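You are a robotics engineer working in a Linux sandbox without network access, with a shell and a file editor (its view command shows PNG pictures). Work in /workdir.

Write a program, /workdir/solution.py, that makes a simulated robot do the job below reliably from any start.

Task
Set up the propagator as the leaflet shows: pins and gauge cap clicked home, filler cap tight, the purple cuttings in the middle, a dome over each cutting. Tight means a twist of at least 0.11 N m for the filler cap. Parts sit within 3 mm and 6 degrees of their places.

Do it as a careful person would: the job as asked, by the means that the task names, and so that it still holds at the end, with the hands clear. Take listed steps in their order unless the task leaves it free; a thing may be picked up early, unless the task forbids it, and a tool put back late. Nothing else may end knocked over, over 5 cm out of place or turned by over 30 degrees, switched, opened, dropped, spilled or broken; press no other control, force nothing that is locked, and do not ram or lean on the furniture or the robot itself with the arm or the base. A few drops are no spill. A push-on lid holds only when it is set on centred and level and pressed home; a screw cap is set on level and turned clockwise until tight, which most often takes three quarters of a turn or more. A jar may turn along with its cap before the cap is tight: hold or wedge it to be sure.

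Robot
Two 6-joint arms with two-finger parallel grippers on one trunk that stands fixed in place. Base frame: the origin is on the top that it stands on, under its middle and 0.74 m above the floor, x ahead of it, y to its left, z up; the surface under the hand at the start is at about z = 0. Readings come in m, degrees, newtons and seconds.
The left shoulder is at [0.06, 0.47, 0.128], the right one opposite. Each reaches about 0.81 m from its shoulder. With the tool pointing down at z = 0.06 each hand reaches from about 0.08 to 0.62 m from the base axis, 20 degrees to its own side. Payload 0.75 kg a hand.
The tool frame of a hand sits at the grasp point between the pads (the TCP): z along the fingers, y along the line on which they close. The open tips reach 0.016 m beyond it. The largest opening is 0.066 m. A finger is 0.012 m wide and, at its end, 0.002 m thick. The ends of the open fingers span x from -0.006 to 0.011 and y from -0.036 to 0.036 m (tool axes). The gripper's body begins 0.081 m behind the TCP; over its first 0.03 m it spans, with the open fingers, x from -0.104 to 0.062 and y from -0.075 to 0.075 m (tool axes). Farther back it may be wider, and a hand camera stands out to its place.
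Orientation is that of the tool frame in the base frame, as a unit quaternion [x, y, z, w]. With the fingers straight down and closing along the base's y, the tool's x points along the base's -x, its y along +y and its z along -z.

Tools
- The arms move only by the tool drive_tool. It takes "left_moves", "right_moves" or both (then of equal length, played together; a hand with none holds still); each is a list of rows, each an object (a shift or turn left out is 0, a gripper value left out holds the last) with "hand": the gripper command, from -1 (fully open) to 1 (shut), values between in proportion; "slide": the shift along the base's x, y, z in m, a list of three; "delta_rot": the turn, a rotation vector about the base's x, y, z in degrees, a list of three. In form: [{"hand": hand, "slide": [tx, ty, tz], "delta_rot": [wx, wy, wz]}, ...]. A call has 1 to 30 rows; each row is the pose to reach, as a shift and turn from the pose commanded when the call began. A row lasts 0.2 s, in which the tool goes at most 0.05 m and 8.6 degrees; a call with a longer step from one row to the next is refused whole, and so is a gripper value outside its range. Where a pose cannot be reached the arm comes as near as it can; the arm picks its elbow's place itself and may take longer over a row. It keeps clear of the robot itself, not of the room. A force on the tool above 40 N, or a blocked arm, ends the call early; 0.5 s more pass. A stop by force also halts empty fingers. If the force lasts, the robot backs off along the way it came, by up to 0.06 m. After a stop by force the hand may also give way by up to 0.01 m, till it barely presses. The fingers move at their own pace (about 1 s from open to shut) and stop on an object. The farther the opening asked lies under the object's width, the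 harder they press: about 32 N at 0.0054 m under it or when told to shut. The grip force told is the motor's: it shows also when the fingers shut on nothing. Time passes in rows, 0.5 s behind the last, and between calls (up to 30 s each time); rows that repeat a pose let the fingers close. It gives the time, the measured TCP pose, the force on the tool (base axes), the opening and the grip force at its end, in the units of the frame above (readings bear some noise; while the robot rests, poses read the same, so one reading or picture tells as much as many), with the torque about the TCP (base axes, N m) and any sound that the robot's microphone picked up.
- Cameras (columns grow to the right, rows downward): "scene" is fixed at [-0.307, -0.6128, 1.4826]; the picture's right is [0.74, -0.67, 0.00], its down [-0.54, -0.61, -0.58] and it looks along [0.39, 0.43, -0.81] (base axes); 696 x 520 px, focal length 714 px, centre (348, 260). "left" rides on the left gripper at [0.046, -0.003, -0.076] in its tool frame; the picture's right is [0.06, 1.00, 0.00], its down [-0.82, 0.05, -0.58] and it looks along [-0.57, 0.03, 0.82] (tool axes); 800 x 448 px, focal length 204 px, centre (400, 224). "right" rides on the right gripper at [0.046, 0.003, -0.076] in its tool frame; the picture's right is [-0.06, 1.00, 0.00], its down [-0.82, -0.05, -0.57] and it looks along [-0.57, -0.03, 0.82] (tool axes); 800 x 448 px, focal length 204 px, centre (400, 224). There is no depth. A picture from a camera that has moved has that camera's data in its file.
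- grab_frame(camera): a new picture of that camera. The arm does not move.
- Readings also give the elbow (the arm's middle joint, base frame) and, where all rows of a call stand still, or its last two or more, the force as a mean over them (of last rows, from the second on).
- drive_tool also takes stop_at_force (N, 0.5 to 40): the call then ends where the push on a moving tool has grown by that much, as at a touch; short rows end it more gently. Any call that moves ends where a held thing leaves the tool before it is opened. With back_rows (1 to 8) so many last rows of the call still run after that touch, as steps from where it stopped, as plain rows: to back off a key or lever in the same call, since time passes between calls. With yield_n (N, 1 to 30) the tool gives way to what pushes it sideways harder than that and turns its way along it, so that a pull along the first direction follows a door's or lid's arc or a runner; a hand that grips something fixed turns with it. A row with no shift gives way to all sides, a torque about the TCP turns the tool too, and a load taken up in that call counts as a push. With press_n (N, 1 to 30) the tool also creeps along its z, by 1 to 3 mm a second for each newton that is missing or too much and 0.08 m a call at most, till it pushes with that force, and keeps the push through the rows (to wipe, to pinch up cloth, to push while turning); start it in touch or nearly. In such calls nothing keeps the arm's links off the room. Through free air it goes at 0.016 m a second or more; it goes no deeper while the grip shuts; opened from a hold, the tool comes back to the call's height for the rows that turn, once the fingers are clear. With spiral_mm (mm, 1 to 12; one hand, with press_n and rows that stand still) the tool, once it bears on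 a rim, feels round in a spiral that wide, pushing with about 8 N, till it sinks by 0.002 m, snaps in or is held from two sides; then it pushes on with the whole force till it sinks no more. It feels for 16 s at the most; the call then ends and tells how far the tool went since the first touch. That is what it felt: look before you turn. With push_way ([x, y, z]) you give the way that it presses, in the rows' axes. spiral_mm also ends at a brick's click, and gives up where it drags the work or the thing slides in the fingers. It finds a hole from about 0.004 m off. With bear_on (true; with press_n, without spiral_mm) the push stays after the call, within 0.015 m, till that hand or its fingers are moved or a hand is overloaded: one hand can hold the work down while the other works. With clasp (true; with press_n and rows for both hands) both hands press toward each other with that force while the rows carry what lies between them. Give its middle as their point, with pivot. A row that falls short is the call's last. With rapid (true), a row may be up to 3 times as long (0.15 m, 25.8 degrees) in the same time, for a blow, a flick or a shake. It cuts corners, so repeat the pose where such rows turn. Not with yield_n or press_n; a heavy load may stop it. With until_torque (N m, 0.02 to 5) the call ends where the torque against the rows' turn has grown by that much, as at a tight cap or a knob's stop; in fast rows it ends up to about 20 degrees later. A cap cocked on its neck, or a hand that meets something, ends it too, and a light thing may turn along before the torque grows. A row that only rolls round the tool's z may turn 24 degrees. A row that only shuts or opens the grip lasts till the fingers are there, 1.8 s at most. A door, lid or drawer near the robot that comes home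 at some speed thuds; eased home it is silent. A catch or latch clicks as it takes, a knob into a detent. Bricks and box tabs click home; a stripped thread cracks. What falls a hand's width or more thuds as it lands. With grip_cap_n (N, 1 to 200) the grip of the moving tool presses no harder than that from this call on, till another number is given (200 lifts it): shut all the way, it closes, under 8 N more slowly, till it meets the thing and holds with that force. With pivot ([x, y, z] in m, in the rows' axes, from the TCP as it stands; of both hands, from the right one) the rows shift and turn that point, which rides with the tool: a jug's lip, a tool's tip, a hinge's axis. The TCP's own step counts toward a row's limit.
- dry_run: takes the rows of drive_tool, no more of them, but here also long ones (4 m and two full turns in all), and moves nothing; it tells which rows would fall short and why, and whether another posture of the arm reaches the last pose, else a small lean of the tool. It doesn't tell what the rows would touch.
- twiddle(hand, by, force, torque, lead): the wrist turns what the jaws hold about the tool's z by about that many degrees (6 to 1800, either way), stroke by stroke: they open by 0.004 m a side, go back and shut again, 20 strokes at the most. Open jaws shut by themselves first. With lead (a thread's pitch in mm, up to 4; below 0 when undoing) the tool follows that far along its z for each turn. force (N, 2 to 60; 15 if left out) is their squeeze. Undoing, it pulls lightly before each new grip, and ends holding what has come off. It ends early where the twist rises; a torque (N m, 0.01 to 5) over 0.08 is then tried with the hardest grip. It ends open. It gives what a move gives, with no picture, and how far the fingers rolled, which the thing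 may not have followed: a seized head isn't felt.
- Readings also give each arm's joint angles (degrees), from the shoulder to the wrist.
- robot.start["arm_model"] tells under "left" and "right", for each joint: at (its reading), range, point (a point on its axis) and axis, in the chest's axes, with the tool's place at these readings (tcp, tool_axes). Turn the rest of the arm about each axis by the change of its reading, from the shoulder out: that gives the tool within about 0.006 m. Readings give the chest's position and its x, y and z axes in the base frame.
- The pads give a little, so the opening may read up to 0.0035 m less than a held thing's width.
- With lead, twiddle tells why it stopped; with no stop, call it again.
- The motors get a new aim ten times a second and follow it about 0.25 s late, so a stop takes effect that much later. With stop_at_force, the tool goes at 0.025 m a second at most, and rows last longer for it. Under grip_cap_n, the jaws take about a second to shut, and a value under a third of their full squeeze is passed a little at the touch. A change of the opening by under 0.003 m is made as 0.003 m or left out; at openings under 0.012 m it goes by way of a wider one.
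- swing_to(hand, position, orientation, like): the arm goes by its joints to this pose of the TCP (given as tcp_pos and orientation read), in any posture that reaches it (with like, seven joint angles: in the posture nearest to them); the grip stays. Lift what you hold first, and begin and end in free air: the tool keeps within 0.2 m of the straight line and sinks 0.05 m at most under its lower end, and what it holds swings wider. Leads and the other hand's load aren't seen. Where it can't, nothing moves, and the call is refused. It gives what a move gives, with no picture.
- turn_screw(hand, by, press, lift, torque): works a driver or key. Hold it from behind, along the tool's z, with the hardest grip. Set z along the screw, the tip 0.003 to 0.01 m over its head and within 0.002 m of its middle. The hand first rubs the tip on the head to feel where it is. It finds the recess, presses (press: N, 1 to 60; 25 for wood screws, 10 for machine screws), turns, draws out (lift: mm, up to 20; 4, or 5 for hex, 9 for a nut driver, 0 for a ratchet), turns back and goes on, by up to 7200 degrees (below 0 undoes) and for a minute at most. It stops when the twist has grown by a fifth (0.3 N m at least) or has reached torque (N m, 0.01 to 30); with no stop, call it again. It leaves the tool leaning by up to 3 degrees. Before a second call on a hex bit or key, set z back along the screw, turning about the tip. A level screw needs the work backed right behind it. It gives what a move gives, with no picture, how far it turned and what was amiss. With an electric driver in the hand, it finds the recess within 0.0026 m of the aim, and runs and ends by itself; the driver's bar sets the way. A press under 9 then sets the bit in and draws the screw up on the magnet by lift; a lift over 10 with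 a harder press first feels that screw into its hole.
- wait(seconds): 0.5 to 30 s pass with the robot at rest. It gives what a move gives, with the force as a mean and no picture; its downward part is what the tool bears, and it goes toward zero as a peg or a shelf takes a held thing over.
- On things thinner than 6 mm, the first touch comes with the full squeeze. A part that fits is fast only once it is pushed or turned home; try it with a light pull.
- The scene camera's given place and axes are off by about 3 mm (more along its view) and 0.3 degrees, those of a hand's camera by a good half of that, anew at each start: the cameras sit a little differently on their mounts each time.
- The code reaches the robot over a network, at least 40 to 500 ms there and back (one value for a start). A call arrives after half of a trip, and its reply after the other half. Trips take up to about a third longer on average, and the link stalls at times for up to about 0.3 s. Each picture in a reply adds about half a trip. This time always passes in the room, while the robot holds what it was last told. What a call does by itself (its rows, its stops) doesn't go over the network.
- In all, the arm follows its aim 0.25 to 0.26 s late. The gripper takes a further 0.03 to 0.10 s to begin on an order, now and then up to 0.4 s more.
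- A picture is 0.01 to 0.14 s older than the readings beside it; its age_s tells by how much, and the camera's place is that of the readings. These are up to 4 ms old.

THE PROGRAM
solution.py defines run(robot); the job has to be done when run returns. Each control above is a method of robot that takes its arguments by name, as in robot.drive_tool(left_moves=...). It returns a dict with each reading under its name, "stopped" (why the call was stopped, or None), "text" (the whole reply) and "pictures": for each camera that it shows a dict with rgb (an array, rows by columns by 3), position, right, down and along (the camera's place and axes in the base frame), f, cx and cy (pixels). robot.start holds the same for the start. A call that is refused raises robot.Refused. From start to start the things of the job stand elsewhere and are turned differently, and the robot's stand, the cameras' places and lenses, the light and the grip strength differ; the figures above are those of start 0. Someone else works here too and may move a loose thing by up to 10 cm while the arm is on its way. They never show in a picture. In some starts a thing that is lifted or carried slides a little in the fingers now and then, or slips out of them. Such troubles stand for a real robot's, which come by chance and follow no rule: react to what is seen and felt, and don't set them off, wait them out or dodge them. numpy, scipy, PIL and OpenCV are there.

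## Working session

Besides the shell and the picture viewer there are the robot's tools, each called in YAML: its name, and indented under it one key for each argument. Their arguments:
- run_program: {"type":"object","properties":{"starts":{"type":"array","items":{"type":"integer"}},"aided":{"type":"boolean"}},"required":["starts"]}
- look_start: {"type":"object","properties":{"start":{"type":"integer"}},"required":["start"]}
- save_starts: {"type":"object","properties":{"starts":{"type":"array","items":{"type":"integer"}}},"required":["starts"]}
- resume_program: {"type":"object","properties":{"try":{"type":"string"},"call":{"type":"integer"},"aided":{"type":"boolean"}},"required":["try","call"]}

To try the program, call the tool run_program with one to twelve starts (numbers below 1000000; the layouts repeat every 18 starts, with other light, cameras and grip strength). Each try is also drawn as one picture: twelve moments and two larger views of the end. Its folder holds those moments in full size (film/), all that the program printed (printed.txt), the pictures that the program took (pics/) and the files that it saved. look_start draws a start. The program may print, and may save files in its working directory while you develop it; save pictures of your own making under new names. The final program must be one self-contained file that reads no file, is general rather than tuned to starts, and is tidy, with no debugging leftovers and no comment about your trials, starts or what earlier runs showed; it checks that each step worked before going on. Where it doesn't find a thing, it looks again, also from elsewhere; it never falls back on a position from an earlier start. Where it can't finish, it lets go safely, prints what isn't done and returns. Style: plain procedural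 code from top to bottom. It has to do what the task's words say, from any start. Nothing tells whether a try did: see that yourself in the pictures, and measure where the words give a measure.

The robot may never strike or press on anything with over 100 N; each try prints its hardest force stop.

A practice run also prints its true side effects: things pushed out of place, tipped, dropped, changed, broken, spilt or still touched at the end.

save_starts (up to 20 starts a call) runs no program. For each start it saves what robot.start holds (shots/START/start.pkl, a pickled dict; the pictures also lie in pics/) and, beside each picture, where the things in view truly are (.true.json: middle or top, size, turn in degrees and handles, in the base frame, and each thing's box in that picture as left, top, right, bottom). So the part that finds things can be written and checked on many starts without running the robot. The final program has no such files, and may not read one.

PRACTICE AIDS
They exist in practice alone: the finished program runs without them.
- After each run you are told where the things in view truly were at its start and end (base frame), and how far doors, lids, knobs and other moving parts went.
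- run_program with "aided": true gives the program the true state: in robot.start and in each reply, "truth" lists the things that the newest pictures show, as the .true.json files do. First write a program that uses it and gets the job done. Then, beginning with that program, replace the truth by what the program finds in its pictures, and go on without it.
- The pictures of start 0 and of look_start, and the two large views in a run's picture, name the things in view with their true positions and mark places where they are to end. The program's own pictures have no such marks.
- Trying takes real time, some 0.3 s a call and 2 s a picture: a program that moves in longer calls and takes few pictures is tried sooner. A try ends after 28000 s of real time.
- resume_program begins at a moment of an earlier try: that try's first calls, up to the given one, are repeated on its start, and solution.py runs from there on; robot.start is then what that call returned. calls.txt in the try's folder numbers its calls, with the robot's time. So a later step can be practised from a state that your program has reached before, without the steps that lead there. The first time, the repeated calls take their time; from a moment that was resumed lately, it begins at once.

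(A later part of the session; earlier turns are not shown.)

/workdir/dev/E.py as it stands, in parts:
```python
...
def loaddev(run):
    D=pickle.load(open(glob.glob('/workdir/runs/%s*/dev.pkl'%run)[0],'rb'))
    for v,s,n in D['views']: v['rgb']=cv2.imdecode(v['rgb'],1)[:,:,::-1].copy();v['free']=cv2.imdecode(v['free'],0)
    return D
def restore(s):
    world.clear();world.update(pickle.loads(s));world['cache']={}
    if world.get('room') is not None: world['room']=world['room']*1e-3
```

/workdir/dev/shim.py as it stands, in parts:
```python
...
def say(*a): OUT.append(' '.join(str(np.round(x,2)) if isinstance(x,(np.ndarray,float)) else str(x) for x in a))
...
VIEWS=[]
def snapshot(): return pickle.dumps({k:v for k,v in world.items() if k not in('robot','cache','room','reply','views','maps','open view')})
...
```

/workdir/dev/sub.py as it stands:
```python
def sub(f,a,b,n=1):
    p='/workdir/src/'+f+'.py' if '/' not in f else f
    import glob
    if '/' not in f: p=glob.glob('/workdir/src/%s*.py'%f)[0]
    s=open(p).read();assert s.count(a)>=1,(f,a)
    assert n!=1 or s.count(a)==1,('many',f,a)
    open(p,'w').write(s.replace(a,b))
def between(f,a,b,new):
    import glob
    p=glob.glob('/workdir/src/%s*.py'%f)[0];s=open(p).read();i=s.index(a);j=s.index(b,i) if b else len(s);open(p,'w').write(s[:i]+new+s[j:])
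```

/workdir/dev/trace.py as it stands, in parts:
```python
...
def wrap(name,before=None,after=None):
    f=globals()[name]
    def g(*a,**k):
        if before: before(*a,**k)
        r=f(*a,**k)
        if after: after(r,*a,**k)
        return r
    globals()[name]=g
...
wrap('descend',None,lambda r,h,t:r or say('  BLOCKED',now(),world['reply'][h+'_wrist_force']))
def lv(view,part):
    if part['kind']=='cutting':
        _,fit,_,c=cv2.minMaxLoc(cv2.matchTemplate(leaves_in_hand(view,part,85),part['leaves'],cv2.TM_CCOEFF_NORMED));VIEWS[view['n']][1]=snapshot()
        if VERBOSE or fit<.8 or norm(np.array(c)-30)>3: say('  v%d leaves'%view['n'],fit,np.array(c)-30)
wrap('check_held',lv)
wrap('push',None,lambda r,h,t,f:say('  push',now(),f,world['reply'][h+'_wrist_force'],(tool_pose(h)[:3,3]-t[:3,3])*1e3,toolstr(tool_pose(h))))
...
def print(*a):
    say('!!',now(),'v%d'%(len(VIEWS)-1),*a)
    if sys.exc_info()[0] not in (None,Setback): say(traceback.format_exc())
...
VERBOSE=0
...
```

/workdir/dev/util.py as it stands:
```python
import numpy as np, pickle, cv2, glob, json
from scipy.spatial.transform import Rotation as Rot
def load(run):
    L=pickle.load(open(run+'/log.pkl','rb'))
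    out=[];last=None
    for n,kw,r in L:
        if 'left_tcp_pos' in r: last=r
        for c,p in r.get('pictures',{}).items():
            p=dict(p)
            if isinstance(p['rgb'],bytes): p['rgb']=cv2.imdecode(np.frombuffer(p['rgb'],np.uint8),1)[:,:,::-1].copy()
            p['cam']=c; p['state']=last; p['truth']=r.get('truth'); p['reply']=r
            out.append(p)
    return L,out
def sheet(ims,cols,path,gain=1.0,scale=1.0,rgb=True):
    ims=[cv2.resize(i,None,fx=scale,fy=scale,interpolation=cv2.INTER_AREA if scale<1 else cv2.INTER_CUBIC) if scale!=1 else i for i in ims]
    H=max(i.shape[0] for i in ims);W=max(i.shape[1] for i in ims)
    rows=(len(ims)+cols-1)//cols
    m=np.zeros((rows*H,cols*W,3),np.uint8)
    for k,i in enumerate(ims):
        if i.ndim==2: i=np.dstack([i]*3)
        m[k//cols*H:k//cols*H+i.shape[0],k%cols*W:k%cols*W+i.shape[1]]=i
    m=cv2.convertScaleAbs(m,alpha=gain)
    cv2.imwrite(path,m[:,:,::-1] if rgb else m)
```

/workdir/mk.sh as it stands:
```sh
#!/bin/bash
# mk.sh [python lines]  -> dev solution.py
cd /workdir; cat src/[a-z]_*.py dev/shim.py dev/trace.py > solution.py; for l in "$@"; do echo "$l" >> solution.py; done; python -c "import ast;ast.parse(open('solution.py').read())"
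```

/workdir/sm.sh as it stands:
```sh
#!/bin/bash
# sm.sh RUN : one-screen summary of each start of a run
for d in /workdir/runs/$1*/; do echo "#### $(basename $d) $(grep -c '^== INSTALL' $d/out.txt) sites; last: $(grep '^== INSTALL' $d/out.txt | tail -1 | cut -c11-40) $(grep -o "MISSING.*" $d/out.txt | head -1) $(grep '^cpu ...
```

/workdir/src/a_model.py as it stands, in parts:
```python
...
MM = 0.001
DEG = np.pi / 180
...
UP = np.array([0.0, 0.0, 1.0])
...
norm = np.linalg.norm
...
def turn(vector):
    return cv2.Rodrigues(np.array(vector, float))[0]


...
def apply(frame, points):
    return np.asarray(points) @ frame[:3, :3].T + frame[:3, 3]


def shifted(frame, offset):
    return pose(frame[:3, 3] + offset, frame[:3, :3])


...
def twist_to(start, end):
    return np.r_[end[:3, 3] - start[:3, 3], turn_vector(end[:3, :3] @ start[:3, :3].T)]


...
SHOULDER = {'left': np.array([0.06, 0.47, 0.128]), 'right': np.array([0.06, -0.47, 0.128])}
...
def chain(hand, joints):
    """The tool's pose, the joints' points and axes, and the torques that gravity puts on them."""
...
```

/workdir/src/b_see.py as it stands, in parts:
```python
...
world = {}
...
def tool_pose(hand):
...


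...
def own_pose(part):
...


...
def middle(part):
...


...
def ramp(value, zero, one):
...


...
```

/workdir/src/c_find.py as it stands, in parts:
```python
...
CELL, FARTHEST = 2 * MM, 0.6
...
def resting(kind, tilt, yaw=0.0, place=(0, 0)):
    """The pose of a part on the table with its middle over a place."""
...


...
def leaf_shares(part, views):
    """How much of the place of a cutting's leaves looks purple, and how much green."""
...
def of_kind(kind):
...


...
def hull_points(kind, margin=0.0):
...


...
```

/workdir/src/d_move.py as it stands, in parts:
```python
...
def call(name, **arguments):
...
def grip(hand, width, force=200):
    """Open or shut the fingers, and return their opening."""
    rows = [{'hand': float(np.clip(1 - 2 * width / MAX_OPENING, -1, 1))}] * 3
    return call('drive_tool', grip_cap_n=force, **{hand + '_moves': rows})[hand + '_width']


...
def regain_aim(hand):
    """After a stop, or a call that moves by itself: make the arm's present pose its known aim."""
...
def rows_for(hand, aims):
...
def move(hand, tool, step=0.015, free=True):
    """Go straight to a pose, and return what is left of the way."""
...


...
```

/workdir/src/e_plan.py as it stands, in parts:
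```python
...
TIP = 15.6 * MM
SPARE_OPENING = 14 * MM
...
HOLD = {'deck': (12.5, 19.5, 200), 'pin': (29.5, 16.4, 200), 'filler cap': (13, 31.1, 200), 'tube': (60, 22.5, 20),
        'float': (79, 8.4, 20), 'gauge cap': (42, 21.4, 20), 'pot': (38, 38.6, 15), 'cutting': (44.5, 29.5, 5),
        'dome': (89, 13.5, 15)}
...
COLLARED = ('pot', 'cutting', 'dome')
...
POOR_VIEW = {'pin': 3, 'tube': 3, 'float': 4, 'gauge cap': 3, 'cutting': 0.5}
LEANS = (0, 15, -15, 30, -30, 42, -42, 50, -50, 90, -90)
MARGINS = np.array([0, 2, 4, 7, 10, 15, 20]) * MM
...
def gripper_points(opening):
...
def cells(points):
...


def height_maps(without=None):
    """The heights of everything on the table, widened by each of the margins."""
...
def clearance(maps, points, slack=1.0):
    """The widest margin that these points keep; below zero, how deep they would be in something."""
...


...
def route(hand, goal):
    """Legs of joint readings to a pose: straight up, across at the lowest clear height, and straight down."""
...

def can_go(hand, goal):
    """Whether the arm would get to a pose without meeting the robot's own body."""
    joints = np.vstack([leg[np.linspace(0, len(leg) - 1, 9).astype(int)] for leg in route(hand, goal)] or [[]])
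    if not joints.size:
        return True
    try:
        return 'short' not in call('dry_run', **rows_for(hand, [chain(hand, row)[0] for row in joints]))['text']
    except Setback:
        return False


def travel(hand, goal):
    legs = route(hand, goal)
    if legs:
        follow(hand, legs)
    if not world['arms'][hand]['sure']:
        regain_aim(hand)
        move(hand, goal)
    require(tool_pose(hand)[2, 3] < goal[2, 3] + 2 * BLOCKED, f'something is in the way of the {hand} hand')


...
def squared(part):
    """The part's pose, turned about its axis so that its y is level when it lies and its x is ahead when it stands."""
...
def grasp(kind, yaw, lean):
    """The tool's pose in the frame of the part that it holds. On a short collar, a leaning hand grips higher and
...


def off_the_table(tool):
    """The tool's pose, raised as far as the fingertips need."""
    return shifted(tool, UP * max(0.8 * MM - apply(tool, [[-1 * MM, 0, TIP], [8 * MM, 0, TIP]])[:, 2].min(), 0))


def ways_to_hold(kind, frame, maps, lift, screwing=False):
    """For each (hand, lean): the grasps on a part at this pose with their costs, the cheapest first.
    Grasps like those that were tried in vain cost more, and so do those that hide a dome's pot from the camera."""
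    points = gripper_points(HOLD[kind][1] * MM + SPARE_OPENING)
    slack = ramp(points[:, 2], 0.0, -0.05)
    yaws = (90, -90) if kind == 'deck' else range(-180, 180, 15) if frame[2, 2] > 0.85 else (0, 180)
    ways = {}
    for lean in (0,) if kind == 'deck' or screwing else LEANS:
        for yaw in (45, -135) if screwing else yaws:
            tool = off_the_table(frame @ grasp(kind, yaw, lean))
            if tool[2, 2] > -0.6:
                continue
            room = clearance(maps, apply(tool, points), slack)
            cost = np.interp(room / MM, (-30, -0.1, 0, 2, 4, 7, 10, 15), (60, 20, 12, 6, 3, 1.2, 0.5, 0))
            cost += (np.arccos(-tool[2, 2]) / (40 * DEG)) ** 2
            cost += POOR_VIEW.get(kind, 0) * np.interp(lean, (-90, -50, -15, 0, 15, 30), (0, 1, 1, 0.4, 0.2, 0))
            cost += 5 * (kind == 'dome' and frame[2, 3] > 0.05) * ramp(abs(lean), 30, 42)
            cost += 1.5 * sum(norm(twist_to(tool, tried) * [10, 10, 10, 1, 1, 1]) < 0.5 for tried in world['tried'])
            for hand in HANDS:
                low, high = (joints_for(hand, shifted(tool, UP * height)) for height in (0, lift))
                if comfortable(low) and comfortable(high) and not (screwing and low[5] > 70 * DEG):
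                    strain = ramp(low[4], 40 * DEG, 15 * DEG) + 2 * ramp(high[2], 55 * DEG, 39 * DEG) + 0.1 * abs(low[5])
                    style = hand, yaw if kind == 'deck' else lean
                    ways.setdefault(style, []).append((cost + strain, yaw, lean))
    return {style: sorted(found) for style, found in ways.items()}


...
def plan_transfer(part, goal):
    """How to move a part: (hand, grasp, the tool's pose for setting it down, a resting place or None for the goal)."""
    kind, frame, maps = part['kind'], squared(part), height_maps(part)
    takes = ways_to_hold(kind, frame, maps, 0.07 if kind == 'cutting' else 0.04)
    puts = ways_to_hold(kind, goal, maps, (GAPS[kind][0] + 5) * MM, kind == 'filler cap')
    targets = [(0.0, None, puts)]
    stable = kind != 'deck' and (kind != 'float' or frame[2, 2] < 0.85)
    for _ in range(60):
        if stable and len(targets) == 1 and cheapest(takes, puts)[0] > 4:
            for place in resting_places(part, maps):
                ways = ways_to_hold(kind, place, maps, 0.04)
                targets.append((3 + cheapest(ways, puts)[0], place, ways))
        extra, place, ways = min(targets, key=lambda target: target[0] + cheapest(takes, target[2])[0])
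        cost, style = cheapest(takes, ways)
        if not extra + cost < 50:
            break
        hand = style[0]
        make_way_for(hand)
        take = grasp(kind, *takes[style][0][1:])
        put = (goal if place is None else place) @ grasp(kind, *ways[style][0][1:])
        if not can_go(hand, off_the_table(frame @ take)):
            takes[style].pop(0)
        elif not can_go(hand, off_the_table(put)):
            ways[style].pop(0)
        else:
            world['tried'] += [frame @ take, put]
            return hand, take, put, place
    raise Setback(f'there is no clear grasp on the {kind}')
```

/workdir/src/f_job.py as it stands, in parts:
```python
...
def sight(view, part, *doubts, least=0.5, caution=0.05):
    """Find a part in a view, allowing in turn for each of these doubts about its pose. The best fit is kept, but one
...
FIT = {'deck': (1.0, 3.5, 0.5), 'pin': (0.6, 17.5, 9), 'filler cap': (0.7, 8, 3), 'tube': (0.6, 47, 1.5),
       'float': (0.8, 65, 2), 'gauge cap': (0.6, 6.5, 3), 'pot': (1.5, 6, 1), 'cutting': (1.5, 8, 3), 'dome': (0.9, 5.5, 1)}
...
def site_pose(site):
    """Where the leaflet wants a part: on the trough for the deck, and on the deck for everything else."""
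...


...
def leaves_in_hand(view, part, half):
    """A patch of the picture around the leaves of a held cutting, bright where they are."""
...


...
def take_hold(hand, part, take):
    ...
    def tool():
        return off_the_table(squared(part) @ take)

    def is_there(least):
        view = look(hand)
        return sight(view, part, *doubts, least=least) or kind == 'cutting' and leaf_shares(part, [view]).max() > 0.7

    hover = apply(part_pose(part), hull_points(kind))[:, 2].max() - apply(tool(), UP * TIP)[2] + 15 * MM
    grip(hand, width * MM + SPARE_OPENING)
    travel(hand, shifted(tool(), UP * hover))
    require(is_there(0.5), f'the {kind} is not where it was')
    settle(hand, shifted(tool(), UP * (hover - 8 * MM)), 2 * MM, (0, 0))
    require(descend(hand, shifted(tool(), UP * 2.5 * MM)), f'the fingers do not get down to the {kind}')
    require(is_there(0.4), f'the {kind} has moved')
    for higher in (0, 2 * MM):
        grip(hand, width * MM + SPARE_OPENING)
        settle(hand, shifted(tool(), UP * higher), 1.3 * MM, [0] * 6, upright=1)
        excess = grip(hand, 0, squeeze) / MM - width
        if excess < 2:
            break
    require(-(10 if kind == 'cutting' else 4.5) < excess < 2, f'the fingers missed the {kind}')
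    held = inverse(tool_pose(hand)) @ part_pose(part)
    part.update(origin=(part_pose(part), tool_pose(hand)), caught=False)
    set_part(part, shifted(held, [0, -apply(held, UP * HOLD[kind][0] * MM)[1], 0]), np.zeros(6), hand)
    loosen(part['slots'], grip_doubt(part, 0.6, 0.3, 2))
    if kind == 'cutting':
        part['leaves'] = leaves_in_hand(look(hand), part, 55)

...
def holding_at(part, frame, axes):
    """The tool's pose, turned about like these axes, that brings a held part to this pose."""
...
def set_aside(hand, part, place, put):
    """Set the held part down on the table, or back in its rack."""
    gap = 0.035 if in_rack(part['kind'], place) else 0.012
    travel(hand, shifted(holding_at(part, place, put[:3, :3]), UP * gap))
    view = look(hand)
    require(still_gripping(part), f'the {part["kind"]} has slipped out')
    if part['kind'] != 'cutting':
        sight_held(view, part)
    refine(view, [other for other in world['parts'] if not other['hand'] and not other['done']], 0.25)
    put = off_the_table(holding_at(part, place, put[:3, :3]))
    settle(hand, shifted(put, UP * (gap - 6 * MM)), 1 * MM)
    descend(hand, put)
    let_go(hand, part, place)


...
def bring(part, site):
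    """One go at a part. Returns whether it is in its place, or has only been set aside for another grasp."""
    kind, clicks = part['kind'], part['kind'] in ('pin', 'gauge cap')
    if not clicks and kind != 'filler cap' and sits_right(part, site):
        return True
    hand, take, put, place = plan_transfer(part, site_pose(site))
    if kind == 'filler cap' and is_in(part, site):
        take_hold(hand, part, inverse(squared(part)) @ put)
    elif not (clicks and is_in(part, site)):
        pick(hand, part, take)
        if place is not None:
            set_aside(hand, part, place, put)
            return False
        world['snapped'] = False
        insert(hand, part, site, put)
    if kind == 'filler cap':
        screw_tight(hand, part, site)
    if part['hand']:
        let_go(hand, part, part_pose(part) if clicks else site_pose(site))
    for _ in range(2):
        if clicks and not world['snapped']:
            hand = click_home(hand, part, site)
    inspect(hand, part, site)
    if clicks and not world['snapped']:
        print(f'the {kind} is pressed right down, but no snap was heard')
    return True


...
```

```bash
cd /workdir/dev && export OPENBLAS_NUM_THREADS=1 && python - <<'E'
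from sub import *
sub('d_','''    return call('drive_tool', grip_cap_n=force, **{hand + '_moves': rows})[hand + '_width']
''','''    if call('drive_tool', grip_cap_n=force, **{hand + '_moves': rows})['stopped']:
        regain_aim(hand)
    return world['reply'][hand + '_width']
''')
sub('e_',"LEANS = (0, 15, -15, 30, -30, 42, -42, 50, -50, 90, -90)","LEANS = [0] + [side * lean for lean in (15, 30, 42, 50, 70, 90, 110, 130) for side in (1, -1)]")
between('e_','def can_go','def travel','''def can_go(hand, goal):
    """Whether the arm would get to a pose, and a little to each side of it, without meeting the robot's own body."""
    tools = [chain(hand, leg[row])[0] for leg in route(hand, goal) for row in np.linspace(0, len(leg) - 1, 8).astype(int)]
    tools += [shifted(tools[-1], 6 * MM * turn(UP * yaw * DEG)[:, 0]) for yaw in (0, 90, 180, 270) if tools]
    try:
        return not tools or 'short' not in call('dry_run', **rows_for(hand, tools))['text']
    except Setback:
        return False


''')
between('e_','def off_the_table','def ways_to_hold','''def off_the_table(kind, tool):
    """The tool's pose, raised as far as the open fingertips need."""
    half = (HOLD[kind][1] * MM + SPARE_OPENING) / 2
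    corners = [[x * MM, y, TIP] for x in (-1, 8) for y in (-half, half)]
    return shifted(tool, UP * max(0.8 * MM - apply(tool, corners)[:, 2].min(), 0))


''')
sub('e_',"""else (0, 180)
    ways = {}
    for lean in (0,) if kind == 'deck' or screwing else LEANS:
        for yaw in (45, -135) if screwing else yaws:
            tool = off_the_table(frame @ grasp(kind, yaw, lean))
            if tool[2, 2] > -0.6:
                continue
""","""else (0, 180, 15, -15, 165, -165)
    ways = {}
    for lean in (0,) if kind == 'deck' or screwing else LEANS:
        for yaw in (45, -135) if screwing else yaws:
            ideal = frame @ grasp(kind, yaw, lean)
            if ideal[2, 2] > -0.6 or kind in COLLARED and abs(lean) > 90:
                continue
            tool = off_the_table(kind, ideal)
""")
sub('e_',"""            cost += (np.arccos(-tool[2, 2]) / (40 * DEG)) ** 2
""","""            cost += (np.arccos(-tool[2, 2]) / (40 * DEG)) ** 2 + 5 * abs(tool[2, 1]) + 4 * ramp(norm(tool - ideal), 0.003, 0.006)
""")
sub('e_',"off_the_table(frame @ take)","off_the_table(kind, frame @ take)")
sub('e_',"off_the_table(put)","off_the_table(kind, put)")
sub('e_',"for _ in range(60):","for _ in range(150):")
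sub('f_',"off_the_table(squared(part) @ take)","off_the_table(kind, squared(part) @ take)")
sub('f_',"off_the_table(holding_at(part, place, put[:3, :3]))","off_the_table(part['kind'], holding_at(part, place, put[:3, :3]))")
sub('f_',"""        return sight(view, part, *doubts, least=least) or kind == 'cutting' and leaf_shares(part, [view]).max() > 0.7
""","""        seen = sight(view, part, *doubts, least=least)
        return leaf_shares(part, [view]).max() > (least if seen else 0.7) if kind == 'cutting' else seen
""")
sub('f_',"""[0] * 6, upright=1)
""","""[0] * 6, upright=1)
        if world['reply'][hand + '_wrist_force'][2] > 15:
            move(hand, shifted(tool_pose(hand), UP * 1 * MM), free=False)
""")
E
cat > t45.py <<'E'
from E import *
import re
def make_way_for(h): pass
def can_go(h,g): return True
_ch=cheapest
for run in sys.argv[1:]:
    D=loaddev(run);out=open(glob.glob('/workdir/runs/%s*/out.txt'%run)[0]).read();res=[];t=time.time()
    for m in re.finditer(r"CHECKPOINT (\(.*\)) (\d+)",out):
        site=eval(m[1]);restore(D['cps'][int(m[2])]);world['tried']=[];kind=site[0]
        parts=[p for p in of_kind(kind) if not p['done'] and p['purple']==('purple' in site)]
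        part=min(parts,key=lambda part: norm(middle(part) - site_pose(site)[:3, 3]))
        try: hand,take,put,place=plan_transfer(part,site_pose(site))
        except Setback: res.append(kind+':NONE');continue
        maps=height_maps(part);pts=gripper_points(HOLD[kind][1]*MM+SPARE_OPENING);sl=ramp(pts[:,2],0,-.05)
        T=off_the_table(kind,squared(part)@take)
        a,b=clearance(maps,apply(T,pts),sl)*1e3,clearance(maps,apply(off_the_table(kind,put),pts),sl)*1e3
        if min(a,b)<7 or abs(T[2,1])>.1: res.append('%s %.0f/%.0f%s roll%.0f tilt%.0f'%(kind,a,b,'*'*(place is not None),np.arcsin(T[2,1])/DEG,np.arccos(-T[2,2])/DEG))
    print(run,'%.0fs'%(time.time()-t),'; '.join(res),flush=True)
E
(python t45.py 029_start25 029_start27 029_start28 029_start29 029_start30 029_start31 > /tmp/a.txt 2>&1 &  python t45.py 028_start20 028_start21 028_start22 028_start23 028_start24 028_start26 > /tmp/b.txt 2>&1; wait); cat /tmp/a.txt /tmp/b.txt
```

```text
Traceback (most recent call last):
  File "/workdir/dev/t45.py", line 12, in <module>
    try: hand,take,put,place=plan_transfer(part,site_pose(site))
                             ~~~~~~~~~~~~~^^^^^^^^^^^^^^^^^^^^^^
  File "/workdir/src/e_plan.py", line 219, in plan_transfer
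    make_way_for(hand)
    ~~~~~~~~~~~~^^^^^^
  File "/workdir/src/e_plan.py", line 119, in make_way_for
    if norm(tool_pose(other)[:3, 3] - PARKING[other][:3, 3]) > 0.05:
            ~~~~~~~~~^^^^^^^
  File "/workdir/src/b_see.py", line 45, in tool_pose
    return true_tool(hand, read_joints(hand, world['reply']))
                                             ~~~~~^^^^^^^^^
KeyError: 'reply'
Traceback (most recent call last):
  File "/workdir/dev/t45.py", line 12, in <module>
    try: hand,take,put,place=plan_transfer(part,site_pose(site))
                             ~~~~~~~~~~~~~^^^^^^^^^^^^^^^^^^^^^^
  File "/workdir/src/e_plan.py", line 219, in plan_transfer
    make_way_for(hand)
    ~~~~~~~~~~~~^^^^^^
  File "/workdir/src/e_plan.py", line 119, in make_way_for
    if norm(tool_pose(other)[:3, 3] - PARKING[other][:3, 3]) > 0.05:
            ~~~~~~~~~^^^^^^^
  File "/workdir/src/b_see.py", line 45, in tool_pose
    return true_tool(hand, read_joints(hand, world['reply']))
                                             ~~~~~^^^^^^^^^
KeyError: 'reply'
```

```bash
cd /workdir/dev && export OPENBLAS_NUM_THREADS=1 && python - <<'E'
s=open('t45.py').read().replace("_ch=cheapest","import E;E.make_way_for=make_way_for;E.can_go=can_go")
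open('t45.py','w').write(s)
E
(python t45.py 029_start25 029_start27 029_start28 029_start29 029_start30 029_start31 > /tmp/a.txt 2>&1 &  python t45.py 028_start20 028_start21 028_start22 028_start23 028_start24 028_start26 > /tmp/b.txt 2>&1; wait); cat /tmp/a.txt /tmp/b.txt
```

```text
029_start25 6s pin 15/4 roll0 tilt41; pin 10/-0 roll0 tilt41; filler cap 15/4 roll0 tilt0
029_start27 7s filler cap 15/4 roll-0 tilt0; gauge cap 10/20* roll-15 tilt15
029_start28 7s pin 10/-0 roll0 tilt41; filler cap 4/4 roll-0 tilt0; gauge cap 15/20* roll-15 tilt15
029_start29 6s pin 15/-0 roll0 tilt40; pot 4/15 roll0 tilt15
029_start30 8s pin 15/-0 roll0 tilt41; filler cap 4/4 roll-0 tilt0
029_start31 4s filler cap 15/4 roll0 tilt0
028_start20 7s filler cap 20/4 roll0 tilt0
028_start21 7s filler cap 20/4 roll0 tilt0
028_start22 8s filler cap 15/4 roll-0 tilt0; gauge cap 10/20* roll-15 tilt15
028_start23 7s pin 15/-1 roll0 tilt41; filler cap 15/4 roll-0 tilt0
028_start24 7s filler cap 15/4 roll-0 tilt0; gauge cap 10/20* roll-15 tilt15
028_start26 7s pin 7/20 roll15 tilt43; filler cap 4/20* roll-0 tilt30
```

```bash
cd /workdir/dev && export OPENBLAS_NUM_THREADS=1 && cat > t46.py <<'E'
from E import *
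import re
rng=np.random.default_rng(1);G=[]
for run in sys.argv[1:]:
    D=loaddev(run);out=open(glob.glob('/workdir/runs/%s*/out.txt'%run)[0]).read();cp={m[1]:int(m[2]) for m in re.finditer(r"CHECKPOINT \('([a-z ]+)'.*\) (\d+)",out)}
    restore(D['cps'][cp['deck']]);gaps=[]
    for p in world['parts']:
        if p['kind'] in('pin','gauge cap','filler cap'):
            free=ndimage.distance_transform_edt(height_maps(p)[0]<15*MM)*CELL;gaps.append(round(free[cells(apply(own_pose(p),hull_points(p['kind'])))].min()*1e3))
    print(run,gaps,end=' ')
    for kind in ('pin','gauge cap'):
        restore(D['cps'][cp[kind]]);world['tried']=[];part=[p for p in of_kind(kind) if not p['done']][0];maps=height_maps(part);free=ndimage.distance_transform_edt(maps[0]<1*MM)*CELL;C=[]
        while len(C)<100:
            xy=rng.uniform([.1,-.25],[.5,.52]);F=resting(kind,90,rng.uniform(0,7),xy)
            if free[cells(apply(F,hull_points(kind)))].min()<.022 or min(norm(xy-s[:2]) for s in SHOULDER.values())<.13: continue
            part['frame']=F;world['mean'][part['slots']]=0
            C.append(min([w[0][0] for w in ways_to_hold(kind,squared(part),maps,.04).values()],default=99))
        C=np.array(C);print(kind,[(C>t).sum().item() for t in (4,7,12,20,60)],end=' ')
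    print()
E
(python t46.py 029_start25 029_start27 029_start28 029_start29 029_start30 029_start31 > /tmp/a.txt 2>&1 &  python t46.py 028_start20 028_start21 028_start22 028_start23 028_start24 028_start26 > /tmp/b.txt 2>&1; wait); cat /tmp/a.txt /tmp/b.txt
```

```text
029_start25 [37, 52, 32, 91] pin [6, 3, 2, 0, 0] gauge cap [2, 1, 0, 0, 0] 
029_start27 [45, 36, 45, 42] pin [5, 1, 0, 0, 0] gauge cap [1, 1, 1, 0, 0] 
029_start28 [64, 70, 14, 44] pin [3, 0, 0, 0, 0] gauge cap [4, 0, 0, 0, 0] 
029_start29 [46, 20, 38, 56] pin [7, 4, 2, 1, 0] gauge cap [1, 0, 0, 0, 0] 
029_start30 [16, 31, 45, 59] pin [2, 1, 1, 1, 0] gauge cap [0, 0, 0, 0, 0] 
029_start31 [28, 40, 38, 32] pin [2, 2, 1, 1, 0] gauge cap [3, 1, 1, 0, 0] 
028_start20 [63, 28, 34, 39] pin [1, 1, 1, 0, 0] gauge cap [4, 1, 1, 1, 0] 
028_start21 [94, 38, 70, 32] pin [0, 0, 0, 0, 0] gauge cap [2, 1, 0, 0, 0] 
028_start22 [34, 117, 24, 26] pin [6, 3, 2, 0, 0] gauge cap [2, 2, 2, 0, 0] 
028_start23 [38, 62, 32, 43] pin [5, 4, 4, 2, 0] gauge cap [2, 1, 1, 0, 0] 
028_start24 [32, 74, 40, 28] pin [3, 2, 2, 0, 0] gauge cap [0, 0, 0, 0, 0] 
028_start26 [46, 26, 4, 12] pin [5, 3, 3, 3, 0] gauge cap [2, 1, 1, 1, 0] 
```

```bash
cd /workdir/dev && export OPENBLAS_NUM_THREADS=1 && python - <<'E'
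from sub import *
sub('f_',"plan_transfer(part, site_pose(site))","plan_transfer(part, shifted(site_pose(site), UP * FIT[kind][2] * MM))")
s=open('trace.py').read()
a=s.index("def lv(view,part):");b=s.index("wrap('check_held',lv)")
s=s[:a]+'''def lv0(view,part): lv0.F=part['frame'];lv0.m=cv2.minMaxLoc(cv2.matchTemplate(leaves_in_hand(view,part,85),part['leaves'],cv2.TM_CCOEFF_NORMED));VIEWS[view['n']][1]=snapshot()
def lv(r,view,part):
    d=twist_to(lv0.F,part['frame'])
    if VERBOSE or not r or norm(d[:3])>.0025: say('  v%d leaves'%view['n'],r,lv0.m[1],np.array(lv0.m[3])-30,d[:3]*1e3,d[4]/DEG)
wrap('follow_leaves',lv0,lv)'''+s[b+len("wrap('check_held',lv)"):]
open('trace.py','w').write(s)
s=open('t45.py').read().replace("plan_transfer(part,site_pose(site))","plan_transfer(part,shifted(site_pose(site),UP*FIT[kind][2]*MM))").replace("if min(a,b)<7 or","if kind=='pin': res.append('%s yaw%d'%(hand,np.arctan2(-put[0,1],put[1,1])/DEG)*(place is None))\n        if min(a,b)<4 or")
open('t45.py','w').write(s)
E
(python t45.py 029_start25 029_start27 029_start28 029_start29 029_start30 029_start31 > /tmp/a.txt 2>&1 &  python t45.py 028_start20 028_start21 028_start22 028_start23 028_start24 028_start26 > /tmp/b.txt 2>&1; wait); cat /tmp/a.txt /tmp/b.txt; cd ..; ./mk.sh
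```

```text
029_start25 4s left yaw62; left yaw-102
029_start27 7s ; ; gauge cap 10/20* roll-15 tilt15
029_start28 6s ; right yaw18; gauge cap 15/20* roll-15 tilt15
029_start29 5s ; right yaw15
029_start30 6s ; right yaw0
029_start31 4s ; 
028_start20 5s left yaw62; 
028_start21 7s ; 
028_start22 7s ; ; gauge cap 10/20* roll-15 tilt15
028_start23 6s ; right yaw-33
028_start24 6s ; ; gauge cap 10/20* roll-15 tilt15
028_start26 7s ; left yaw-24; pin 7/20 roll15 tilt43
```

run_program:
  starts: [32,34,35,36,45,49]

```text
start 32: the program ran to its end; ended at 1882 s after 1154 calls; force stops 0; side effects: none; picture: runs/030_start32/film.png
truly, at the start (base frame, m): propagator trough middle [0.331, 0.189, 0.03], turned -91.0 degrees; propagator deck middle [0.206, 0.105, 0.013], turned 96.0 degrees; wick pot middle [0.09, -0.132, 0.02], turned 67.0 degrees; green cutting middle [0.31, 0.428, 0.055], turned 90.0 degrees; plant dome middle [0.52, 0.53, 0.046], turned -58.0 degrees; wick pot middle [0.331, -0.05, 0.02], turned 92.0 degrees; purple cutting middle [0.073, 0.259, 0.05], turned -95.0 degrees; plant dome middle [0.484, 0.242, 0.046], turned -54.0 degrees; wick pot middle [0.474, -0.1, 0.02], turned -89.0 degrees; purple cutting middle [0.376, 0.428, 0.055], turned -110.0 degrees; plant dome middle [0.436, 0.133, 0.046], turned 44.0 degrees; wick pot middle [0.548, -0.089, 0.02], turned 106.0 degrees; green cutting middle [0.499, 0.416, 0.05], turned 68.0 degrees; plant dome middle [0.434, 0.036, 0.046], turned 148.0 degrees; gauge tube middle [0.359, -0.186, 0.036], turned -53.0 degrees; gauge float middle [0.397, -0.118, 0.048], turned 88.0 degrees
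truly, at the end (base frame, m): propagator trough middle [0.331, 0.189, 0.03], turned -91.0 degrees; propagator deck middle [0.332, 0.189, 0.065], turned -91.0 degrees; wick pot middle [0.331, 0.102, 0.062], turned 96.0 degrees; green cutting middle [0.334, 0.276, 0.096], turned 71.0 degrees; plant dome middle [0.33, 0.102, 0.117], turned -14.0 degrees; wick pot middle [0.333, 0.275, 0.062], turned 95.0 degrees; purple cutting middle [0.33, 0.158, 0.096], turned -96.0 degrees; plant dome middle [0.334, 0.276, 0.117], turned -55.0 degrees; wick pot middle [0.332, 0.218, 0.062], turned -31.0 degrees; purple cutting middle [0.332, 0.217, 0.096], turned 173.0 degrees; plant dome middle [0.331, 0.218, 0.117], turned 42.0 degrees; wick pot middle [0.331, 0.159, 0.062], turned -158.0 degrees; green cutting middle [0.33, 0.102, 0.096], turned 22.0 degrees; plant dome middle [0.33, 0.159, 0.117], turned 148.0 degrees; gauge tube middle [0.328, 0.055, 0.052], turned 35.0 degrees; gauge float middle [0.328, 0.054, 0.063], turned 72.0 degrees
ALL DONE

start 34: the program ran to its end; ended at 1533 s after 1039 calls; force stops 0; side effects: none; picture: runs/030_start34/film.png
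truly, at the start (base frame, m): propagator trough middle [0.329, 0.139, 0.03], turned -93.0 degrees; propagator deck middle [0.241, 0.172, 0.013], turned -89.0 degrees; wick pot middle [0.497, -0.146, 0.02], turned -63.0 degrees; green cutting middle [0.31, 0.428, 0.055], turned 90.0 degrees; plant dome middle [0.434, 0.201, 0.046], turned -70.0 degrees; wick pot middle [0.12, -0.013, 0.02], turned 18.0 degrees; purple cutting middle [0.047, 0.332, 0.05], turned -18.0 degrees; plant dome middle [0.436, 0.512, 0.046], turned 52.0 degrees; wick pot middle [0.36, -0.204, 0.02], turned -80.0 degrees; purple cutting middle [0.376, 0.428, 0.055], turned -110.0 degrees; plant dome middle [0.419, -0.037, 0.046], turned 87.0 degrees; wick pot middle [0.579, -0.11, 0.02], turned -116.0 degrees; green cutting middle [0.442, 0.428, 0.055], turned -30.0 degrees; plant dome middle [0.483, 0.063, 0.046], turned -27.0 degrees; gauge tube middle [0.468, -0.214, 0.036], turned -172.0 degrees; gauge float middle [0.403, -0.132, 0.048], turned 90.0 degrees
truly, at the end (base frame, m): propagator trough middle [0.329, 0.139, 0.03], turned -93.0 degrees; propagator deck middle [0.329, 0.139, 0.065], turned -93.0 degrees; wick pot middle [0.332, 0.168, 0.062], turned -97.0 degrees; green cutting middle [0.335, 0.226, 0.096], turned 56.0 degrees; plant dome middle [0.334, 0.227, 0.117], turned -88.0 degrees; wick pot middle [0.334, 0.226, 0.062], turned 44.0 degrees; purple cutting middle [0.328, 0.109, 0.096], turned -6.0 degrees; plant dome middle [0.325, 0.051, 0.117], turned -11.0 degrees; wick pot middle [0.328, 0.11, 0.062], turned -112.0 degrees; purple cutting middle [0.332, 0.168, 0.096], turned 172.0 degrees; plant dome middle [0.328, 0.111, 0.117], turned 114.0 degrees; wick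 pot middle [0.325, 0.051, 0.062], turned -29.0 degrees; green cutting middle [0.326, 0.051, 0.096], turned -107.0 degrees; plant dome middle [0.331, 0.168, 0.117], turned 165.0 degrees; gauge tube middle [0.323, 0.005, 0.052], turned -70.0 degrees; gauge float middle [0.323, 0.005, 0.063], turned 148.0 degrees
ALL DONE

start 35: the program ran to its end; ended at 1747 s after 1108 calls; force stops 0; side effects: none; picture: runs/030_start35/film.png
truly, at the start (base frame, m): propagator trough middle [0.333, 0.188, 0.03], turned -90.0 degrees; propagator deck middle [0.238, 0.188, 0.013], turned -90.0 degrees; wick pot middle [0.165, 0.166, 0.02], turned 81.0 degrees; green cutting middle [0.315, 0.419, 0.055], turned 86.0 degrees; plant dome middle [0.443, 0.183, 0.046], turned -84.0 degrees; wick pot middle [0.346, -0.044, 0.02], turned 67.0 degrees; purple cutting middle [0.087, 0.328, 0.05], turned 148.0 degrees; plant dome middle [0.439, 0.497, 0.046], turned -15.0 degrees; wick pot middle [0.493, -0.029, 0.02], turned 148.0 degrees; purple cutting middle [0.381, 0.414, 0.055], turned -114.0 degrees; plant dome middle [0.454, 0.318, 0.046], turned 147.0 degrees; wick pot middle [0.478, 0.051, 0.02], turned 2.0 degrees; green cutting middle [0.447, 0.409, 0.055], turned -34.0 degrees; plant dome middle [0.407, 0.102, 0.046], turned 95.0 degrees; gauge tube middle [0.352, -0.208, 0.036], turned 98.0 degrees; gauge float middle [0.406, -0.115, 0.048], turned 94.0 degrees
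truly, at the end (base frame, m): propagator trough middle [0.333, 0.188, 0.03], turned -90.0 degrees; propagator deck middle [0.333, 0.187, 0.065], turned -90.0 degrees; wick pot middle [0.334, 0.274, 0.062], turned 96.0 degrees; green cutting middle [0.335, 0.274, 0.096], turned 54.0 degrees; plant dome middle [0.333, 0.217, 0.117], turned -100.0 degrees; wick pot middle [0.333, 0.158, 0.062], turned 82.0 degrees; purple cutting middle [0.333, 0.158, 0.096], turned 149.0 degrees; plant dome middle [0.334, 0.1, 0.117], turned -75.0 degrees; wick pot middle [0.333, 0.1, 0.062], turned 104.0 degrees; purple cutting middle [0.333, 0.216, 0.096], turned -174.0 degrees; plant dome middle [0.333, 0.274, 0.117], turned 133.0 degrees; wick pot middle [0.332, 0.216, 0.062], turned 17.0 degrees; green cutting middle [0.334, 0.099, 0.096], turned -109.0 degrees; plant dome middle [0.333, 0.158, 0.117], turned 80.0 degrees; gauge tube middle [0.333, 0.054, 0.052], turned -171.0 degrees; gauge float middle [0.333, 0.054, 0.063], turned 139.0 degrees
ALL DONE

start 36: the program ran to its end; ended at 3446 s after 1915 calls; force stops 0; side effects: none; picture: runs/030_start36/film.png
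truly, at the start (base frame, m): propagator trough middle [0.347, 0.169, 0.03], turned -81.0 degrees; propagator deck middle [0.232, 0.192, 0.013], turned -93.0 degrees; wick pot middle [0.104, -0.061, 0.02], turned 175.0 degrees; green cutting middle [0.261, 0.43, 0.055], turned 91.0 degrees; plant dome middle [0.473, 0.252, 0.046], turned 100.0 degrees; wick pot middle [0.529, -0.087, 0.02], turned -14.0 degrees; purple cutting middle [0.093, 0.285, 0.05], turned 18.0 degrees; plant dome middle [0.473, 0.324, 0.046], turned 101.0 degrees; wick pot middle [0.389, -0.066, 0.02], turned 69.0 degrees; purple cutting middle [0.327, 0.431, 0.055], turned -109.0 degrees; plant dome middle [0.468, 0.164, 0.046], turned 0.0 degrees; wick pot middle [0.502, -0.012, 0.02], turned 94.0 degrees; green cutting middle [0.491, 0.393, 0.05], turned -45.0 degrees; plant dome middle [0.457, 0.074, 0.046], turned -59.0 degrees; gauge tube middle [0.483, -0.184, 0.036], turned 71.0 degrees; gauge float middle [0.403, -0.132, 0.048], turned 90.0 degrees
truly, at the end (base frame, m): propagator trough middle [0.348, 0.169, 0.03], turned -81.0 degrees; propagator deck middle [0.348, 0.17, 0.065], turned -81.0 degrees; wick pot middle [0.104, -0.061, 0.02], turned 175.0 degrees; green cutting middle [0.261, 0.43, 0.055], turned 91.0 degrees; plant dome middle [0.473, 0.252, 0.046], turned 100.0 degrees; wick pot middle [0.536, -0.121, 0.02], turned 2.0 degrees; purple cutting middle [0.093, 0.285, 0.05], turned 18.0 degrees; plant dome middle [0.473, 0.324, 0.046], turned 101.0 degrees; wick pot middle [0.342, 0.199, 0.062], turned -110.0 degrees; purple cutting middle [0.327, 0.431, 0.055], turned -109.0 degrees; plant dome middle [0.468, 0.164, 0.046], turned 0.0 degrees; wick pot middle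 [0.334, 0.256, 0.062], turned -77.0 degrees; green cutting middle [0.491, 0.393, 0.05], turned -45.0 degrees; plant dome middle [0.457, 0.074, 0.046], turned -59.0 degrees; gauge tube middle [0.368, 0.037, 0.052], turned 69.0 degrees; gauge float middle [0.368, 0.037, 0.063], turned 75.0 degrees

start 45: the program ran to its end; ended at 1674 s after 1078 calls; force stops 0; side effects: none; picture: runs/030_start45/film.png
truly, at the start (base frame, m): propagator trough middle [0.283, 0.138, 0.03], turned -90.0 degrees; propagator deck middle [0.195, 0.13, 0.013], turned -93.0 degrees; wick pot middle [0.112, -0.264, 0.02], turned 10.0 degrees; green cutting middle [0.26, 0.378, 0.055], turned 90.0 degrees; plant dome middle [0.364, 0.17, 0.046], turned 153.0 degrees; wick pot middle [0.263, -0.106, 0.02], turned -79.0 degrees; purple cutting middle [0.069, 0.322, 0.05], turned -56.0 degrees; plant dome middle [0.439, 0.18, 0.046], turned 169.0 degrees; wick pot middle [0.499, -0.174, 0.02], turned 48.0 degrees; purple cutting middle [0.326, 0.378, 0.055], turned -110.0 degrees; plant dome middle [0.415, 0.083, 0.046], turned 113.0 degrees; wick pot middle [0.036, -0.128, 0.02], turned -93.0 degrees; green cutting middle [0.391, 0.247, 0.05], turned -168.0 degrees; plant dome middle [0.4, -0.057, 0.046], turned -180.0 degrees; gauge tube middle [0.397, -0.134, 0.036], turned 30.0 degrees; gauge float middle [0.363, -0.206, 0.048], turned 93.0 degrees
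truly, at the end (base frame, m): propagator trough middle [0.283, 0.137, 0.03], turned -90.0 degrees; propagator deck middle [0.283, 0.138, 0.065], turned -90.0 degrees; wick pot middle [0.283, 0.051, 0.062], turned -5.0 degrees; green cutting middle [0.283, 0.051, 0.096], turned 29.0 degrees; plant dome middle [0.283, 0.225, 0.117], turned 154.0 degrees; wick pot middle [0.283, 0.225, 0.062], turned -65.0 degrees; purple cutting middle [0.283, 0.109, 0.096], turned -40.0 degrees; plant dome middle [0.283, 0.109, 0.117], turned 139.0 degrees; wick pot middle [0.283, 0.108, 0.062], turned 107.0 degrees; purple cutting middle [0.283, 0.167, 0.096], turned -173.0 degrees; plant dome middle [0.282, 0.168, 0.117], turned 113.0 degrees; wick pot middle [0.283, 0.167, 0.062], turned -47.0 degrees; green cutting middle [0.283, 0.225, 0.096], turned 178.0 degrees; plant dome middle [0.283, 0.052, 0.117], turned -179.0 degrees; gauge tube middle [0.283, 0.004, 0.052], turned 126.0 degrees; gauge float middle [0.282, 0.005, 0.063], turned 62.0 degrees
ALL DONE

start 49: the program ran to its end; ended at 1997 s after 1288 calls; force stops 0; side effects: none; picture: runs/030_start49/film.png
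truly, at the start (base frame, m): propagator trough middle [0.299, 0.146, 0.03], turned -89.0 degrees; propagator deck middle [0.193, 0.133, 0.013], turned 87.0 degrees; wick pot middle [0.009, 0.105, 0.02], turned 169.0 degrees; green cutting middle [0.27, 0.371, 0.055], turned 89.0 degrees; plant dome middle [0.394, 0.194, 0.046], turned 163.0 degrees; wick pot middle [0.168, -0.108, 0.02], turned 107.0 degrees; purple cutting middle [0.07, 0.331, 0.05], turned 103.0 degrees; plant dome middle [0.344, 0.445, 0.046], turned 154.0 degrees; wick pot middle [0.423, -0.226, 0.02], turned 133.0 degrees; purple cutting middle [0.336, 0.371, 0.055], turned -111.0 degrees; plant dome middle [0.419, 0.118, 0.046], turned 106.0 degrees; wick pot middle [0.418, -0.147, 0.02], turned -77.0 degrees; green cutting middle [0.402, 0.37, 0.055], turned -31.0 degrees; plant dome middle [0.405, -0.003, 0.046], turned 26.0 degrees; gauge tube middle [0.14, -0.177, 0.036], turned 165.0 degrees; gauge float middle [0.334, -0.181, 0.048], turned 89.0 degrees
truly, at the end (base frame, m): propagator trough middle [0.299, 0.146, 0.03], turned -89.0 degrees; propagator deck middle [0.299, 0.145, 0.065], turned -89.0 degrees; wick pot middle [0.297, 0.233, 0.062], turned -174.0 degrees; green cutting middle [0.297, 0.233, 0.096], turned 75.0 degrees; plant dome middle [0.297, 0.233, 0.117], turned 164.0 degrees; wick pot middle [0.298, 0.175, 0.062], turned 138.0 degrees; purple cutting middle [0.3, 0.116, 0.096], turned 118.0 degrees; plant dome middle [0.301, 0.059, 0.117], turned 95.0 degrees; wick pot middle [0.301, 0.059, 0.062], turned 15.0 degrees; purple cutting middle [0.297, 0.175, 0.096], turned -36.0 degrees; plant dome middle [0.298, 0.175, 0.117], turned 107.0 degrees; wick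 pot middle [0.299, 0.116, 0.062], turned -149.0 degrees; green cutting middle [0.301, 0.058, 0.096], turned -105.0 degrees; plant dome middle [0.299, 0.117, 0.117], turned 27.0 degrees; gauge tube middle [0.303, 0.012, 0.052], turned 162.0 degrees; gauge float middle [0.303, 0.012, 0.063], turned 73.0 degrees
ALL DONE
```

```bash
cd /workdir && ls runs | tail -8 && ./sm.sh 030 22
```

```text
029_start31
030_start32
030_start34
030_start35
030_start36
030_start45
030_start49
good_028.py
#### 030_start32 19 sites; last:  ('dome', 87, 18.6) MISSING [] cpu 167.26
  BLOCKED 236 [0.2, 3.3, -2.2]
  BLOCKED 249 [0.3, 1.7, -0.9]
!! 958 v172 the trough has moved; trying again
#### 030_start34 19 sites; last:  ('dome', 87, 18.6) MISSING [] cpu 152.67
#### 030_start35 19 sites; last:  ('dome', 87, 18.6) MISSING [] cpu 156.56
  BLOCKED 275 [-2.0, 2.1, -2.5]
  BLOCKED 300 [2.2, -1.7, -1.2]
  BLOCKED 316 [1.2, -1.9, -2.7]
#### 030_start36 10 sites; last:  ('pot', 29, -10.2) MISSING [] cpu 263.36
!! 237 v53 the trough has moved; trying again
!! 299 v66 the trough has moved; trying again
  BLOCKED 568 [5.6, 5.7, 0.3]
!! 570 v100 the tube has shifted in the fingers; trying again
!! 648 v114 the tube has shifted in the fingers; trying again
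  LEG 648 right [-0.07 20.   20.  ]
!! 775 v135 the float has shifted in the fingers; trying again
  LEG 775 right [-1.46 20.   -2.8 ]
  BLOCKED 781 [0.5, -1.8, -2.6]
!! 894 v169 the float is not where it was; trying again
  BLOCKED 920 [-4.7, -3.1, -3.0]
!! 920 v174 the fingers do not get down to the float; trying again
  BLOCKED 946 [-2.9, -2.8, 0.7]
!! 946 v179 the fingers do not get down to the float; trying again
  BLOCKED 971 [-1.2, -1.5, -0.8]
!! 971 v184 the fingers do not get down to the float; trying again
  BLOCKED 998 [3.3, 1.9, -1.7]
!! 998 v189 the fingers do not get down to the float; trying again
!! 1034 v195 the fingers missed the float; trying again
  BLOCKED 1058 [1.5, 1.2, 1.8]
!! 1058 v200 the fingers do not get down to the float; trying again
  LEG 1089 right [-1.61 20.   20.  ]
#### 030_start45 19 sites; last:  ('dome', 87, 18.6) MISSING [] cpu 155.56
  BLOCKED 257 [-1.7, 0.5, -2.6]
  BLOCKED 265 [-3.5, 3.2, -1.7]
#### 030_start49 19 sites; last:  ('dome', 87, 18.6) MISSING ['dome'] cpu 204.68
   [110 drive_tool] stopped in row 4 (left hand): the held thing left the tool; the commanded pose is now the measured one
!! 111 v30 the left arm did not get through; trying again
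!! 457 v76 the tube has moved; trying again
!! 772 v135 the pot is not where it was; trying again
```

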